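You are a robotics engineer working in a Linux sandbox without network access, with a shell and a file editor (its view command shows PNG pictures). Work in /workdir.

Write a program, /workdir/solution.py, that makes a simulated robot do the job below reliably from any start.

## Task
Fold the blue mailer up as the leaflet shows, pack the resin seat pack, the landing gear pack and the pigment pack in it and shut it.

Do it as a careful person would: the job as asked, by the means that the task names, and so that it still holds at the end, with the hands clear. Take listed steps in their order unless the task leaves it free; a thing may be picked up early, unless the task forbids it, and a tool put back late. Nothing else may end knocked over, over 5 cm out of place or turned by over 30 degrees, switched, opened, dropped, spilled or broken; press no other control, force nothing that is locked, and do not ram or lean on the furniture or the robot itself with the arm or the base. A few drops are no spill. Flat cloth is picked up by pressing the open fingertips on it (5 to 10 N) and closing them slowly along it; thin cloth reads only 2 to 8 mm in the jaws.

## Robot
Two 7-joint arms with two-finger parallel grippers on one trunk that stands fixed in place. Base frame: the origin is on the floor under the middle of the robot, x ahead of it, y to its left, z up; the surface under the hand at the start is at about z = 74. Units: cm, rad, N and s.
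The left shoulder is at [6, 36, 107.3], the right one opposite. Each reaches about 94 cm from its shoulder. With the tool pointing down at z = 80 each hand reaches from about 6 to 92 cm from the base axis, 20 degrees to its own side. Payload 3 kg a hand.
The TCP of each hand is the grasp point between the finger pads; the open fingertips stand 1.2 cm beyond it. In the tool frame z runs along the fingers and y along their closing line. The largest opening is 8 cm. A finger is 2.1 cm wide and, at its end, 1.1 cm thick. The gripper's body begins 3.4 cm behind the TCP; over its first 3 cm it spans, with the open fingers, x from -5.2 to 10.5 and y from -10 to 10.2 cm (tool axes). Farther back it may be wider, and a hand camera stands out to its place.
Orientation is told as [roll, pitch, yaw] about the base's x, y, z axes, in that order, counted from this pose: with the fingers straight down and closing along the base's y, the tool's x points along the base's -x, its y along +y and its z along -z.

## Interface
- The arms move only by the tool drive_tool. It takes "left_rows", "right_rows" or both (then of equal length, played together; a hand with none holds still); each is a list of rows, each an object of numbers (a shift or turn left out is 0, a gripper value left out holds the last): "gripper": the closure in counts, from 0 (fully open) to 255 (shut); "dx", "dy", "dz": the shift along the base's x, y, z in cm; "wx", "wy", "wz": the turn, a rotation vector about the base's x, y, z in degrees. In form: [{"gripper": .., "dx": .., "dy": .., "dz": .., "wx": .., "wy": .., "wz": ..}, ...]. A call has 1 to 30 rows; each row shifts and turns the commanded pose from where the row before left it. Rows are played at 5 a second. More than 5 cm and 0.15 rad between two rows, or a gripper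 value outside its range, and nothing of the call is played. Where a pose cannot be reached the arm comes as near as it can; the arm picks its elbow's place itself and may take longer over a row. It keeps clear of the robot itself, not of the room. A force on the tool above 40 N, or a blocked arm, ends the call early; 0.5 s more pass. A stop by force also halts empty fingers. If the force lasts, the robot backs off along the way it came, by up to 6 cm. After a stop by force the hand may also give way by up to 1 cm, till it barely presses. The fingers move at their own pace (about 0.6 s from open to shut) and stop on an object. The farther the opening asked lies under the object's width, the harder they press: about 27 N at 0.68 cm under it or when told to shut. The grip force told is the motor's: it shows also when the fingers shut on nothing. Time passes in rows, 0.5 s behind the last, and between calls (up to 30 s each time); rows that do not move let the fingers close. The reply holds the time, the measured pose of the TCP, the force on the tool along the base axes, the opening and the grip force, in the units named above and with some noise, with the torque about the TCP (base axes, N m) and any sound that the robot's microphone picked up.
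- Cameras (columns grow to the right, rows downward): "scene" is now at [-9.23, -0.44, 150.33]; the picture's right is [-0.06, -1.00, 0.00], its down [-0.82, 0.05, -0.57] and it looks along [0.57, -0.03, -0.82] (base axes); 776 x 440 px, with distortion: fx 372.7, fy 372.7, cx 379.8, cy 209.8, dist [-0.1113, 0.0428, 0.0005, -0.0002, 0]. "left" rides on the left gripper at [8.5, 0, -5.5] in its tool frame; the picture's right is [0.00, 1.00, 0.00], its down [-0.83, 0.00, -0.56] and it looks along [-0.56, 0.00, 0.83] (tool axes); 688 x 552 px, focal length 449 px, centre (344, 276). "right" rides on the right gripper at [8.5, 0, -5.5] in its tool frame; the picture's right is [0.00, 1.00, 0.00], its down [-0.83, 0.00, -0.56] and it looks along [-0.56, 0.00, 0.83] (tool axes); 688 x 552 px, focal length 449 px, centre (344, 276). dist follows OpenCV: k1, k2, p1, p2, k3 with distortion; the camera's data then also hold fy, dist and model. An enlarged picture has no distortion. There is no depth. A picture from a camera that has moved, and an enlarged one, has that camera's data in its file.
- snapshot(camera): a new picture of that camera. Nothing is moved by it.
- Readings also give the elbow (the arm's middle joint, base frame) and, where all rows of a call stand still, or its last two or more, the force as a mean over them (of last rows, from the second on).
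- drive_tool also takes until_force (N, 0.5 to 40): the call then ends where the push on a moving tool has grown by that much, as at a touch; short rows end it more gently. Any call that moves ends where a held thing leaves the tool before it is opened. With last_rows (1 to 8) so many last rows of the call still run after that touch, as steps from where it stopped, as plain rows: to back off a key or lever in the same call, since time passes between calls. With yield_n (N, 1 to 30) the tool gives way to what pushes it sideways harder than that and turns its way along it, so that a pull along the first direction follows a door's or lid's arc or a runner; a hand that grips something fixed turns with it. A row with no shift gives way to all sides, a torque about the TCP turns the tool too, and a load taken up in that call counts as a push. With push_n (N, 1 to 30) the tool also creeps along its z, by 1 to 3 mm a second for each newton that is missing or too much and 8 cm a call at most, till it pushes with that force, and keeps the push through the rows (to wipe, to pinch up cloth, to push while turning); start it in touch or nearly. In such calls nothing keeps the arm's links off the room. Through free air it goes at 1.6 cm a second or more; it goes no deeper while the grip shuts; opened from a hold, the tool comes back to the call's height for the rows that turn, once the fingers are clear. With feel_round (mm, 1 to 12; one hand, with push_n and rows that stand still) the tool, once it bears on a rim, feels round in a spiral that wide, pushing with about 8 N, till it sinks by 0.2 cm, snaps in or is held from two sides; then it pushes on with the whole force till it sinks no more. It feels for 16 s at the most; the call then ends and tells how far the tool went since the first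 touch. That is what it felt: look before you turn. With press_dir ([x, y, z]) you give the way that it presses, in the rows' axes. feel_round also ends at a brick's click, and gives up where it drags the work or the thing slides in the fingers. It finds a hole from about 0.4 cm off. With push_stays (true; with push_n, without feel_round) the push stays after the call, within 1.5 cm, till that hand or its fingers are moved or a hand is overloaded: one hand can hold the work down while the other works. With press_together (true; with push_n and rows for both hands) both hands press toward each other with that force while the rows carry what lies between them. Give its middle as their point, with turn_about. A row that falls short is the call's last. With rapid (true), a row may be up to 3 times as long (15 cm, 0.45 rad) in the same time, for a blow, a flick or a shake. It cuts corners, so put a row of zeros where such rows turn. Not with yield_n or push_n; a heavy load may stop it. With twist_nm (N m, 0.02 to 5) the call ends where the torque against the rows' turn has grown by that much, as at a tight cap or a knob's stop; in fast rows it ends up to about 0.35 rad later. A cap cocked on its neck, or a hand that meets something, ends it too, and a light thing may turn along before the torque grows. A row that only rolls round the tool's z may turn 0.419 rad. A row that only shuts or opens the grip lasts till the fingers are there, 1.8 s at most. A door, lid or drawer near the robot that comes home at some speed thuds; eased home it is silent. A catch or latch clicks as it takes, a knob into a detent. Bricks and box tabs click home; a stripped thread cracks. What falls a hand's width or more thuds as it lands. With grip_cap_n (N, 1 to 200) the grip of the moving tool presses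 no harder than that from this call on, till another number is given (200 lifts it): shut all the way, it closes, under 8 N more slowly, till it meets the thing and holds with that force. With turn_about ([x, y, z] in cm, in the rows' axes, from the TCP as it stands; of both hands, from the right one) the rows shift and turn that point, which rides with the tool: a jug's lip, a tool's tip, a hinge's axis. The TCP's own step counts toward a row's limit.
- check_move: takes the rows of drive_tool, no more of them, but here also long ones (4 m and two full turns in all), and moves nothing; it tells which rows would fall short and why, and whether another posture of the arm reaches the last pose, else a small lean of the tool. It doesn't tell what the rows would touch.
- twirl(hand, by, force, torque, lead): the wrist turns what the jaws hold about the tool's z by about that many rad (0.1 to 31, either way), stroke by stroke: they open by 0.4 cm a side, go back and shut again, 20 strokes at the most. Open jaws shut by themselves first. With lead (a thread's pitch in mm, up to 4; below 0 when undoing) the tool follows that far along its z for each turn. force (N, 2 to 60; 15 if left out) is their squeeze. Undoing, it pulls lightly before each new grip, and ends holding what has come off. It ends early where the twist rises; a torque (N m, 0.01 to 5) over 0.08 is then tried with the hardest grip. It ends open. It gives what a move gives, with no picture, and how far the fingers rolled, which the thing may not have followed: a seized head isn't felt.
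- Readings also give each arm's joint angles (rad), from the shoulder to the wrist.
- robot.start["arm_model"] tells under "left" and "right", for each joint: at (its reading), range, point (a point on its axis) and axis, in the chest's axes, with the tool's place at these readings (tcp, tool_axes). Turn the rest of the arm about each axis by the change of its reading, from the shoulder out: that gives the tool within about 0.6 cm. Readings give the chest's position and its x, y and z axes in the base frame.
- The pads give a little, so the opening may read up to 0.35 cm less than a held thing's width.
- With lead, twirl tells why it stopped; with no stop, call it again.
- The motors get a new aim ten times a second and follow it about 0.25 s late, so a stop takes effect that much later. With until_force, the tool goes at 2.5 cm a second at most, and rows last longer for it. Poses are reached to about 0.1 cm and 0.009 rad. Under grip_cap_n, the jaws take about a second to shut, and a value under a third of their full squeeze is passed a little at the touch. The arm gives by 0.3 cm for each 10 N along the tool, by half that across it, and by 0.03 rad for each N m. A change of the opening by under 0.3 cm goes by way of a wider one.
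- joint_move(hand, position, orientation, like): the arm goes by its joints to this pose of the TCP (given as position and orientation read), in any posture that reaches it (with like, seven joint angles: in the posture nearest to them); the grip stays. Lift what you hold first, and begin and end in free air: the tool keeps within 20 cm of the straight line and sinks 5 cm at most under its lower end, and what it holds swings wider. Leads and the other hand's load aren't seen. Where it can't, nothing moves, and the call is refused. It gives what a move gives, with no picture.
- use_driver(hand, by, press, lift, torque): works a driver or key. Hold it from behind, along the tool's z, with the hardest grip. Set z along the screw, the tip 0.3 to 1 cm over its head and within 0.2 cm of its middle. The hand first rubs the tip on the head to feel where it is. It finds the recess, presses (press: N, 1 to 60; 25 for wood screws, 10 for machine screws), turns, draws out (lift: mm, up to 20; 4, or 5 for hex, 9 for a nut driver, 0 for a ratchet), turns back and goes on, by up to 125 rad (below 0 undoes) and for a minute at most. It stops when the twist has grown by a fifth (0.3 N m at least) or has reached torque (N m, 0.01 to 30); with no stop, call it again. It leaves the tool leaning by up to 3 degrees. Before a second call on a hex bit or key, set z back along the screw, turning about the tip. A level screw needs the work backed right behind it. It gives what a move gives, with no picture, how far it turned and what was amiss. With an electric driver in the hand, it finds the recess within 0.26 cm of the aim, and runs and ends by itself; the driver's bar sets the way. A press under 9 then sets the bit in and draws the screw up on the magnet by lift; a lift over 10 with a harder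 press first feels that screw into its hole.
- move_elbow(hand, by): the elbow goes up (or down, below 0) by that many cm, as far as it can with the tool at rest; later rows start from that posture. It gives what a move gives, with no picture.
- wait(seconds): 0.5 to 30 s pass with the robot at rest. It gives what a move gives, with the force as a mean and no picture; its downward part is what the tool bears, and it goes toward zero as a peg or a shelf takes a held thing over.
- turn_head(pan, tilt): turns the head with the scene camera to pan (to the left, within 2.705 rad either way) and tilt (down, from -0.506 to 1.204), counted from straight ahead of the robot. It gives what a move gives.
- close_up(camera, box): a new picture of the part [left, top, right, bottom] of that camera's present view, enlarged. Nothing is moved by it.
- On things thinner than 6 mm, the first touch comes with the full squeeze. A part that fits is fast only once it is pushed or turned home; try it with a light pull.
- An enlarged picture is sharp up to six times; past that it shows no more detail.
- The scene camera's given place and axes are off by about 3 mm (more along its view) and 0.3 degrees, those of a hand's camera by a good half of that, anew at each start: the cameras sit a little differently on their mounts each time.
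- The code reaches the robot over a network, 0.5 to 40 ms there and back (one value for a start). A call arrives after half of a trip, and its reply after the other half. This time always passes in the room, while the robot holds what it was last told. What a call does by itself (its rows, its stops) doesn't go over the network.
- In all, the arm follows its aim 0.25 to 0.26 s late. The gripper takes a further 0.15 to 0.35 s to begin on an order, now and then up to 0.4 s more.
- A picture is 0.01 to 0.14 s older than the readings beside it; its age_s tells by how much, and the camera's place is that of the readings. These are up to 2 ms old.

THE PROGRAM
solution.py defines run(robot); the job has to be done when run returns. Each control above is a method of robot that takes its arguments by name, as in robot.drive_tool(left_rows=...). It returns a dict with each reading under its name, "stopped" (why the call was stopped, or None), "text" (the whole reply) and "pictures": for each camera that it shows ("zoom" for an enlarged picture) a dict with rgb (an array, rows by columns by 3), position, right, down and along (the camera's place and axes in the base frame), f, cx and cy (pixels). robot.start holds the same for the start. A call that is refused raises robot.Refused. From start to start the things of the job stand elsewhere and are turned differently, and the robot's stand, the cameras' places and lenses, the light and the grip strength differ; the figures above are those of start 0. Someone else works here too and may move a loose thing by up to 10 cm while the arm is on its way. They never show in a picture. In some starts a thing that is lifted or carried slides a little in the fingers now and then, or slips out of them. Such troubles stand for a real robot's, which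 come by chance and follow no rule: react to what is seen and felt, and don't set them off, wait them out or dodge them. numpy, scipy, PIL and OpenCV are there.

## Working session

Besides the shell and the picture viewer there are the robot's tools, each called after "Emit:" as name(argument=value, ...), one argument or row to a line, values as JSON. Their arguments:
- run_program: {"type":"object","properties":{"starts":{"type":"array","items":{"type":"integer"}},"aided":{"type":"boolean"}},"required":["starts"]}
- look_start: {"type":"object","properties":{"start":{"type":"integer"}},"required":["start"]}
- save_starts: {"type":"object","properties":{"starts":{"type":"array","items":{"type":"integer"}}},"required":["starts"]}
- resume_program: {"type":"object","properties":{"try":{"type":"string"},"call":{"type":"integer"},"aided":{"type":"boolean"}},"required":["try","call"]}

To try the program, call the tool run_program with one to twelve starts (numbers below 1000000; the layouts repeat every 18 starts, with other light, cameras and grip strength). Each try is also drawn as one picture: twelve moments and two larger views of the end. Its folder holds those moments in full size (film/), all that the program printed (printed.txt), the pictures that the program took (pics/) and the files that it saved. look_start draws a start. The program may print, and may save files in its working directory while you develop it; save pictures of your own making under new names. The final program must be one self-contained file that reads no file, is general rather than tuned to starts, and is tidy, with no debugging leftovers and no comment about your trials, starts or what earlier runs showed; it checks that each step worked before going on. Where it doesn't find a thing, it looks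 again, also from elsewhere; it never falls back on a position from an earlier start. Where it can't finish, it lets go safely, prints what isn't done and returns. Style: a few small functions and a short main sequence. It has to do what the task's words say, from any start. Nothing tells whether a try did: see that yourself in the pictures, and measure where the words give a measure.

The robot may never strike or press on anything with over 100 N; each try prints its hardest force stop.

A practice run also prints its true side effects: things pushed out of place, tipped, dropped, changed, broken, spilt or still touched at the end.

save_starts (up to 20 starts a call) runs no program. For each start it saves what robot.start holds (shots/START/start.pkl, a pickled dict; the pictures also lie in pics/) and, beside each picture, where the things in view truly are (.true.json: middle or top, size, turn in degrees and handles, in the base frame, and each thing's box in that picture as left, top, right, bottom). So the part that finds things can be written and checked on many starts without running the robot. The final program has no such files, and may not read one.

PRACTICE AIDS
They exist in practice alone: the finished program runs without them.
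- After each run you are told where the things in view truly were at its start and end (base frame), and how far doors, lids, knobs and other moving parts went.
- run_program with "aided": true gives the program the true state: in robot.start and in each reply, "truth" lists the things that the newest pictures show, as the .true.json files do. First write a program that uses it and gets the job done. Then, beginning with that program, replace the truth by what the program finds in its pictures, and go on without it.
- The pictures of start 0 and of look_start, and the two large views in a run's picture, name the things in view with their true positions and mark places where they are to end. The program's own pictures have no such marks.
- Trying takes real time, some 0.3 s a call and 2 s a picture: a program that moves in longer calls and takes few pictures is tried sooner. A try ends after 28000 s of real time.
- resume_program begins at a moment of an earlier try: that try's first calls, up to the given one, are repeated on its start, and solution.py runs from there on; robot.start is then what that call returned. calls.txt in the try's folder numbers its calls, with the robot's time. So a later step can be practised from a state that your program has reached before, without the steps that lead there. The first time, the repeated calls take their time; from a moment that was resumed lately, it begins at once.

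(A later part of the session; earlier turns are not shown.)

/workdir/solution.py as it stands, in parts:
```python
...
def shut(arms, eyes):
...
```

```bash
cd /workdir && ls runs/126_start139 runs/126_start139/pics runs/126_start139/film && grep -c . runs/126_start139/calls.txt && grep -n -E "snapshot|close_up" runs/126_start139/calls.txt | cut -c1-110 | head -80
```

```text
runs/126_start139:
calls.txt
film
film.png
pics
printed.txt
solution.py

runs/126_start139/film:
00_0s.png
01_48s.png
02_73s.png
03_116s.png
04_178s.png
05_256s.png
06_321s.png
07_448s.png
08_615s.png
09_804s.png
10_897s.png
11_1048s.png

runs/126_start139/pics:
000_left.json
000_left.png
000_right.json
000_right.png
000_scene.json
000_scene.png
007_zoom.json
007_zoom.png
010_left.json
010_left.png
012_left.json
012_left.png
016_zoom.json
016_zoom.png
017_zoom.json
017_zoom.png
029_zoom.json
029_zoom.png
041_zoom.json
041_zoom.png
070_zoom.json
070_zoom.png
071_zoom.json
071_zoom.png
096_zoom.json
096_zoom.png
097_zoom.json
097_zoom.png
107_zoom.json
107_zoom.png
147_zoom.json
147_zoom.png
148_zoom.json
148_zoom.png
199_zoom.json
199_zoom.png
200_zoom.json
200_zoom.png
209_zoom.json
209_zoom.png
223_zoom.json
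223_zoom.png
319_zoom.json
319_zoom.png
322_zoom.json
322_zoom.png
336_zoom.json
336_zoom.png
374_zoom.json
374_zoom.png
375_zoom.json
375_zoom.png
384_zoom.json
384_zoom.png
385_zoom.json
385_zoom.png
387_right.json
387_right.png
389_right.json
389_right.png
393_right.json
393_right.png
398_right.json
398_right.png
402_zoom.json
402_zoom.png
403_zoom.json
403_zoom.png
405_right.json
405_right.png
407_right.json
407_right.png
411_right.json
411_right.png
416_right.json
416_right.png
419_zoom.json
419_zoom.png
420_zoom.json
420_zoom.png
422_right.json
422_right.png
424_right.json
424_right.png
428_right.json
428_right.png
434_right.json
434_right.png
437_zoom.json
437_zoom.png
457_zoom.json
457_zoom.png
458_zoom.json
458_zoom.png
466_zoom.json
466_zoom.png
487_zoom.json
487_zoom.png
511_zoom.json
511_zoom.png
513_left.json
513_left.png
544_zoom.json
544_zoom.png
546_left.json
546_left.png
495
6:6 11.6 s close_up
8:8 20.6 s snapshot
10:10 25.3 s snapshot
13:13 29.4 s close_up
14:14 31.0 s close_up
23:23 49.2 s close_up
32:32 67.1 s close_up
54:54 117.5 s close_up
55:55 117.8 s close_up
75:75 169.3 s close_up
76:76 169.5 s close_up
84:84 190.2 s close_up
117:117 288.2 s close_up
118:118 288.5 s close_up
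164:164 384.7 s close_up
165:165 384.9 s close_up
173:173 401.7 s close_up
186:186 442.5 s close_up
276:276 594.7 s close_up
279:279 597.1 s close_up
292:292 637.5 s close_up
328:328 713.0 s close_up
329:329 713.1 s close_up
337:337 733.2 s close_up
338:338 733.5 s close_up
340:340 736.3 s snapshot
342:342 737.8 s snapshot
346:346 746.8 s snapshot
351:351 756.2 s snapshot
354:354 760.5 s close_up
355:355 760.7 s close_up
357:357 763.4 s snapshot
359:359 764.9 s snapshot
363:363 773.0 s snapshot
368:368 782.4 s snapshot
371:371 786.7 s close_up
372:372 787.0 s close_up
374:374 789.8 s snapshot
376:376 791.3 s snapshot
380:380 799.0 s snapshot
385:385 808.2 s snapshot
388:388 812.3 s close_up
407:407 859.7 s close_up
408:408 859.9 s close_up
416:416 879.5 s close_up
436:436 923.8 s close_up
459:459 968.3 s close_up
461:461 973.4 s snapshot
491:491 1036.6 s close_up
493:493 1041.9 s snapshot
```

View /workdir/runs/126_start139/film.png

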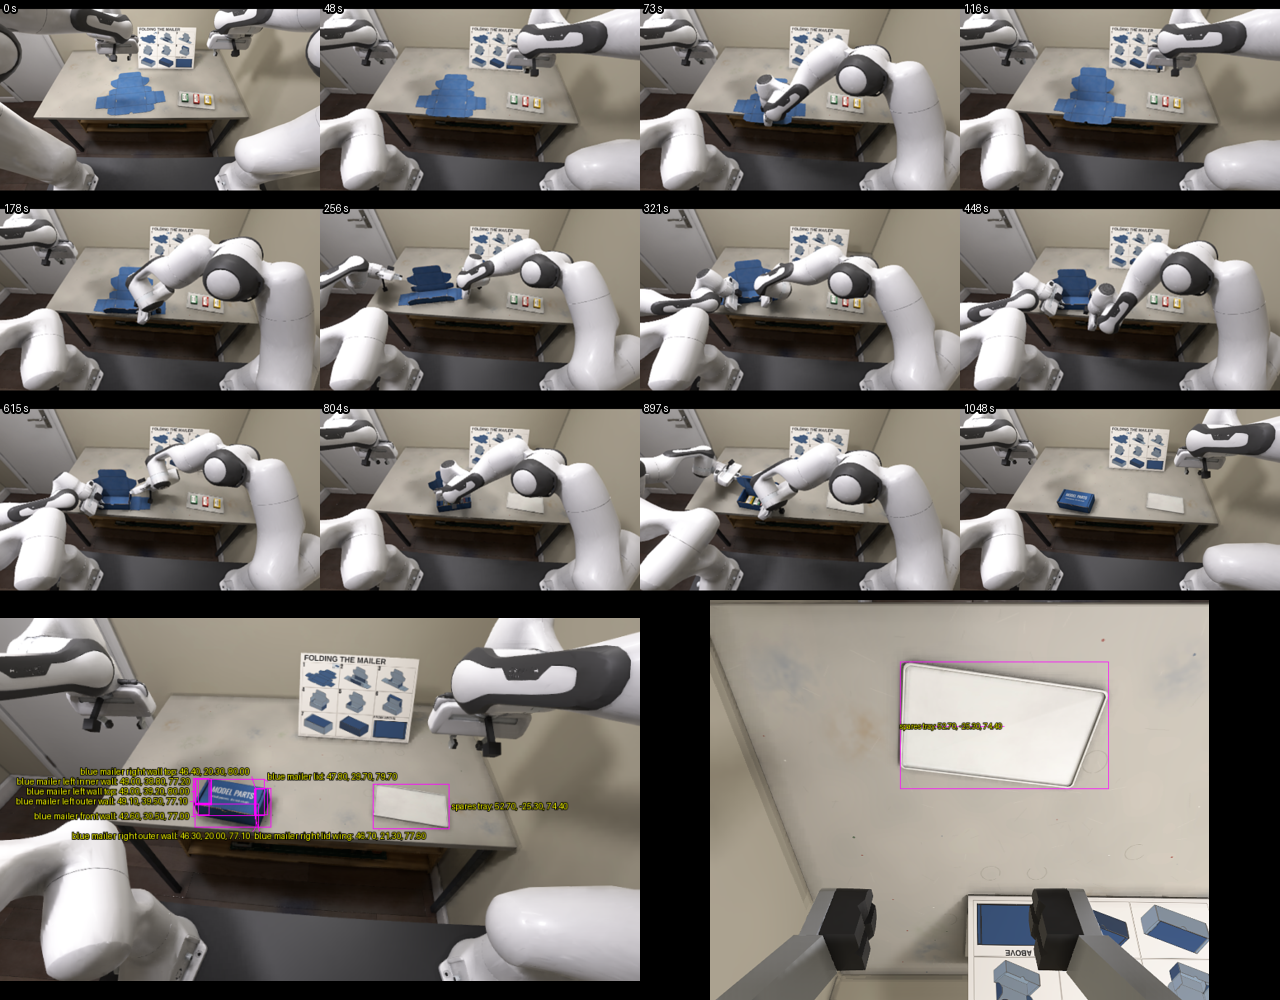

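```bash
cd /workdir && python3 - <<'E'
import cv2, numpy as np, glob, os
ims=[]
for n in (209,223,319,336,374,384):
    im=cv2.imread(f'runs/126_start139/pics/{n:03d}_zoom.png'); h,w=im.shape[:2]
    im=im[int(h*.2):int(h*.9),0:int(w*.55)]
    im=cv2.resize(im,(520,380)); cv2.putText(im,str(n),(5,25),0,.8,(0,255,255),2); ims.append(im)
cv2.imwrite('/tmp/m139.png',np.vstack([np.hstack(ims[:3]),np.hstack(ims[3:])]))
ims=[]
for d in sorted(glob.glob('runs/125_start*')+glob.glob('runs/126_start*')):
    p=sorted(glob.glob(d+'/pics/*_right.png'))[-1]
    im=cv2.resize(cv2.imread(p),(264,212)); cv2.putText(im,d[-3:],(5,20),0,.7,(0,255,255),2); ims.append(im)
cv2.imwrite('/tmp/packed.png',np.vstack([np.hstack(ims[i:i+6]) for i in range(0,24,6)]))
E
sed -n 186,280p runs/126_start139/calls.txt | cut -c1-150 | head -100
```

```text
186 442.5 s close_up
187 447.7 s drive_tool
188 451.2 s drive_tool
189 452.0 s drive_tool
190 453.7 s drive_tool
191 458.2 s wait
192 459.8 s drive_tool
193 461.4 s drive_tool
194 468.7 s drive_tool
195 469.8 s drive_tool
196 470.9 s drive_tool
197 472.1 s drive_tool
198 476.0 s drive_tool
199 479.7 s drive_tool
200 481.2 s drive_tool
201 485.4 s drive_tool
202 486.7 s drive_tool
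203 488.0 s drive_tool
204 489.2 s drive_tool
205 490.7 s drive_tool
206 492.2 s drive_tool
207 493.7 s drive_tool
208 494.9 s drive_tool
209 496.0 s drive_tool
210 497.5 s drive_tool
211 498.6 s drive_tool
212 499.9 s drive_tool
213 501.3 s drive_tool
214 504.9 s drive_tool
215 506.0 s drive_tool
216 507.3 s drive_tool
217 509.9 s drive_tool
218 511.0 s drive_tool
219 512.1 s drive_tool
220 513.5 s drive_tool
221 514.8 s drive_tool
222 516.1 s drive_tool
223 517.2 s drive_tool
224 518.8 s drive_tool
225 519.9 s drive_tool
226 521.0 s drive_tool
227 522.1 s drive_tool
228 524.1 s drive_tool
229 525.2 s drive_tool
230 526.5 s drive_tool
231 527.9 s drive_tool
232 529.0 s drive_tool
233 531.7 s drive_tool
234 532.8 s drive_tool
235 533.9 s drive_tool
236 535.2 s drive_tool
237 536.6 s drive_tool
238 537.7 s drive_tool
239 538.8 s drive_tool
240 539.9 s drive_tool
241 541.5 s drive_tool
242 542.6 s drive_tool
243 543.9 s drive_tool
244 545.0 s drive_tool
245 547.3 s drive_tool
246 548.4 s drive_tool
247 549.7 s drive_tool
248 552.3 s drive_tool
249 553.4 s drive_tool
250 554.5 s drive_tool
251 555.8 s drive_tool
252 557.2 s drive_tool
253 558.5 s drive_tool
254 559.6 s drive_tool
255 560.7 s drive_tool
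256 561.9 s drive_tool
257 563.0 s drive_tool
258 564.7 s drive_tool
259 565.8 s drive_tool
260 567.0 s drive_tool
261 568.1 s drive_tool
262 570.5 s drive_tool
263 571.6 s drive_tool
264 573.1 s drive_tool
265 574.4 s drive_tool
266 575.8 s drive_tool
267 576.9 s drive_tool
268 579.0 s drive_tool
269 580.6 s drive_tool
270 582.6 s drive_tool
271 584.1 s drive_tool
272 588.4 s drive_tool
273 589.3 s joint_move
274 593.2 s drive_tool
275 594.7 s joint_move
276 594.7 s close_up
277 596.0 s drive_tool
278 597.1 s drive_tool
279 597.1 s close_up
280 602.8 s drive_tool
```

View /tmp/m139.png

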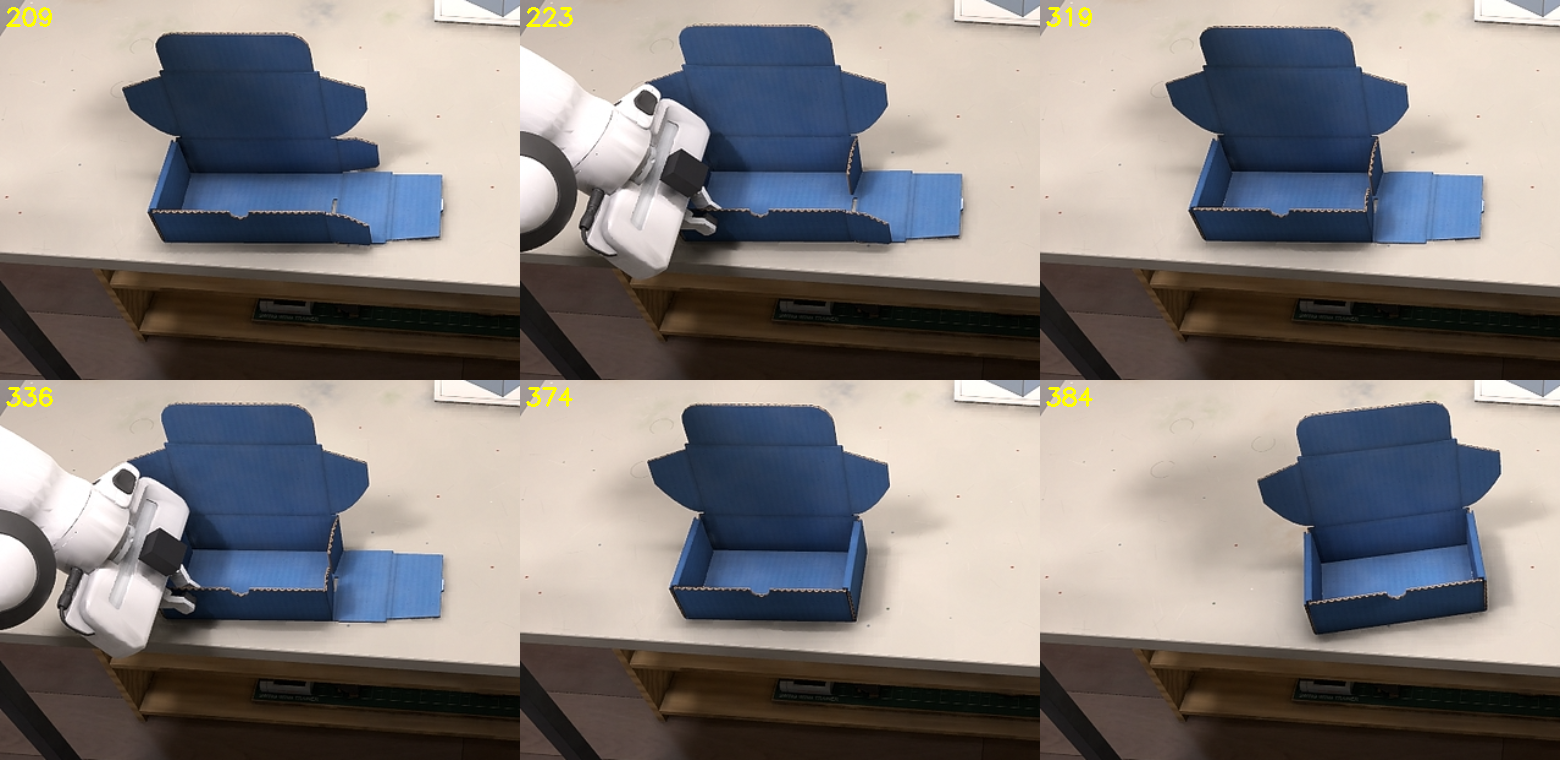

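View /tmp/packed.png

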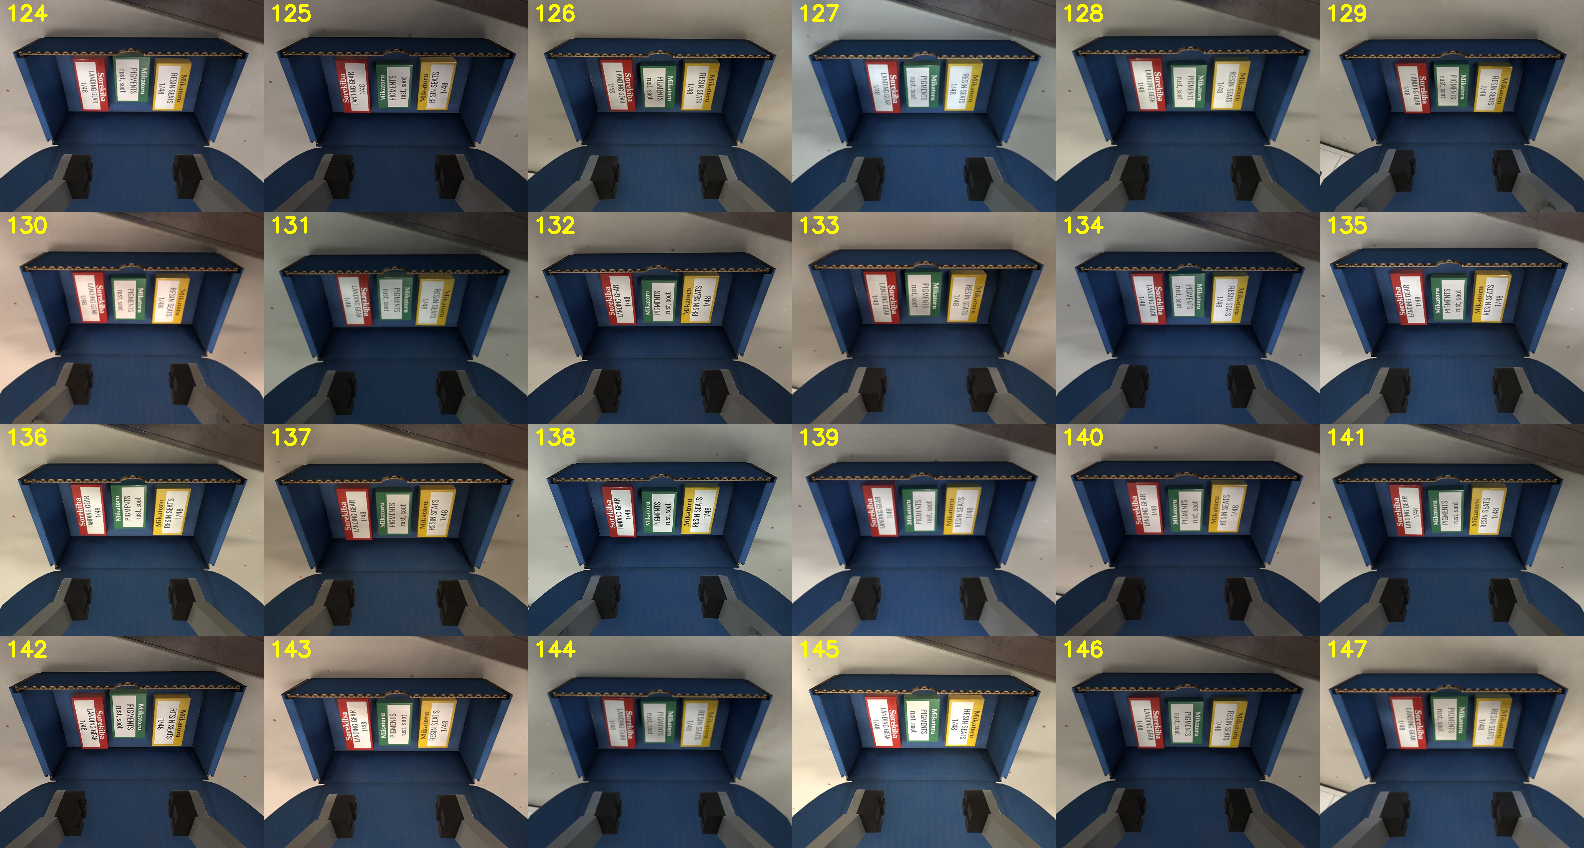

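```bash
cd /workdir && python3 - <<'E'
import cv2, numpy as np, glob
ims=[]
for d in sorted(glob.glob('runs/125_start*')+glob.glob('runs/126_start*')):
    p=sorted(glob.glob(d+'/pics/*_left.png'))[-1]
    im=cv2.imread(p)
    im=np.clip(255*(im/255.)**0.7,0,255).astype(np.uint8)
    im=cv2.resize(cv2.rotate(im,cv2.ROTATE_180),(264,212)); cv2.putText(im,d[-3:],(5,20),0,.7,(0,255,255),2); ims.append(im)
cv2.imwrite('/tmp/shut.png',np.vstack([np.hstack(ims[i:i+6]) for i in range(0,24,6)]))
E
grep -H -v "folded, packed and shut" runs/125_start*/printed.txt runs/126_start*/printed.txt; for d in runs/125_start* runs/126_start*; do cmp -s $d/solution.py solution.py || echo differs $d; done; grep -il -E "left the tool|thud|stopped" runs/12[56]_start*/calls.txt
```

```text
runs/126_start139/printed.txt:Trouble: the right side's tab is not in its slot
```

View /tmp/shut.png

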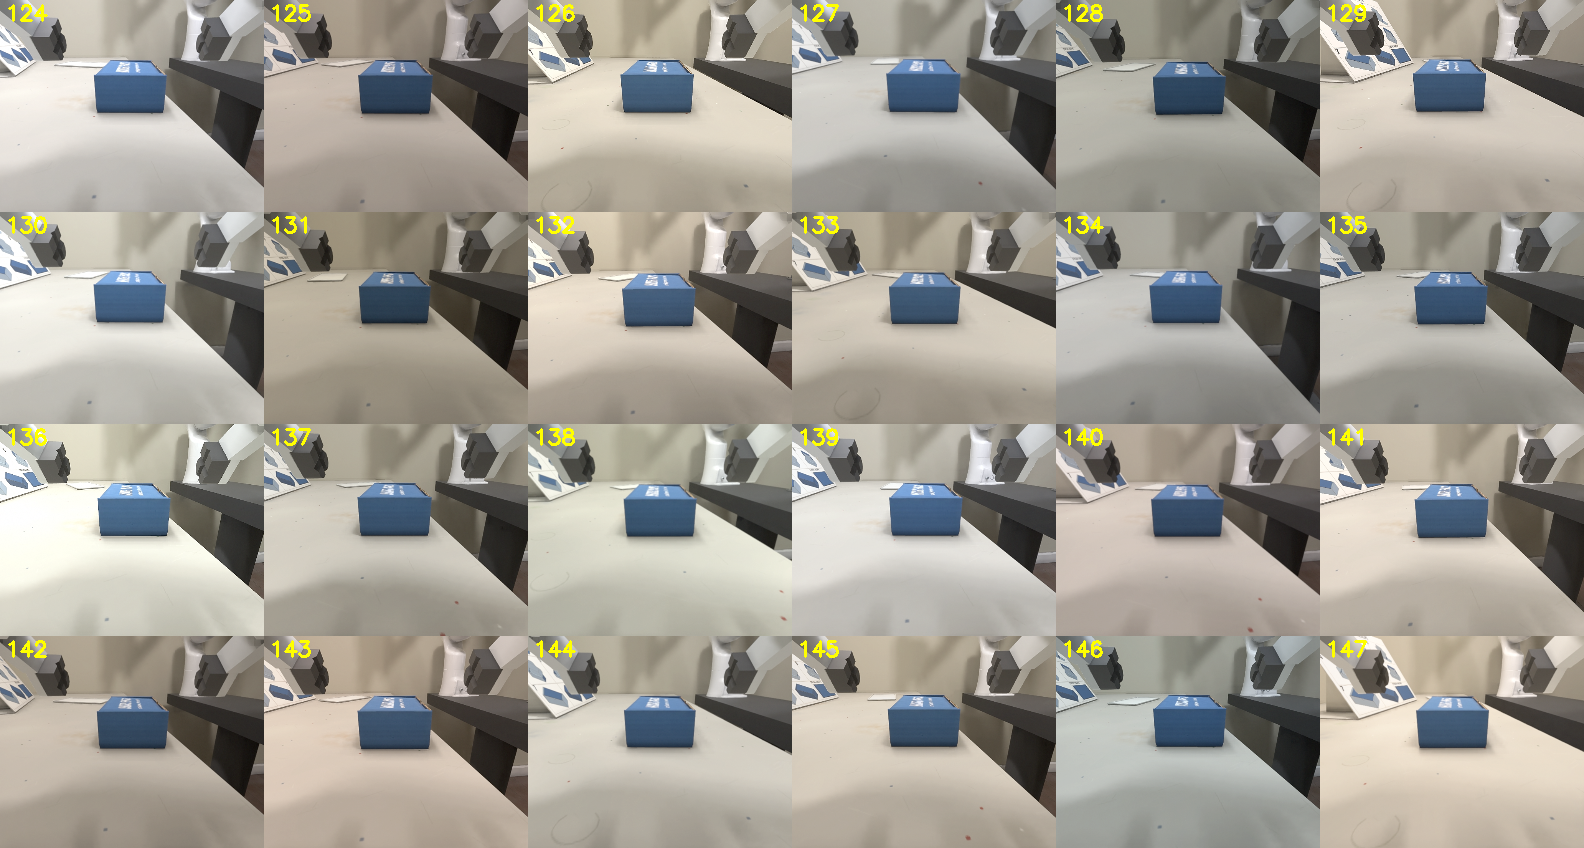

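```bash
cd /workdir && cmp solution.py old/v125.py; for d in $(ls -d runs/*_start* | sort -t/ -k2 -n); do n=$(wc -l < $d/calls.txt 2>/dev/null); if [ "${n:-0}" -gt 250 ] && ! grep -q truth $d/solution.py; then echo "$d $n $(tail -1 $d/printed.txt | cut -c1-70)"; fi; done | grep -v -E "^runs/12[56]_" | tail -45
```

```text
runs/108_start100 385 The mailer is folded, packed and shut.
runs/108_start101 384 The mailer is folded, packed and shut.
runs/108_start102 393 The mailer is folded, packed and shut.
runs/108_start103 383 The mailer is folded, packed and shut.
runs/108_start104 381 The mailer is folded, packed and shut.
runs/108_start105 381 The mailer is folded, packed and shut.
runs/108_start106 311 Not done: pack the pigment pack, fold the flap, fold the left wing, fo
runs/108_start107 376 The mailer is folded, packed and shut.
runs/108_start108 376 The mailer is folded, packed and shut.
runs/108_start109 379 The mailer is folded, packed and shut.
runs/108_start110 386 The mailer is folded, packed and shut.
runs/108_start111 389 The mailer is folded, packed and shut.
runs/111_start112 381 The mailer is folded, packed and shut.
runs/111_start113 383 The mailer is folded, packed and shut.
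runs/111_start114 383 The mailer is folded, packed and shut.
runs/111_start115 382 The mailer is folded, packed and shut.
runs/111_start116 376 The mailer is folded, packed and shut.
runs/111_start117 457 The mailer is folded, packed and shut.
runs/111_start118 387 The mailer is folded, packed and shut.
runs/111_start119 385 The mailer is folded, packed and shut.
runs/111_start120 379 The mailer is folded, packed and shut.
runs/111_start121 374 The mailer is folded, packed and shut.
runs/111_start122 432 Not done: shut the lid
runs/111_start123 374 The mailer is folded, packed and shut.
```

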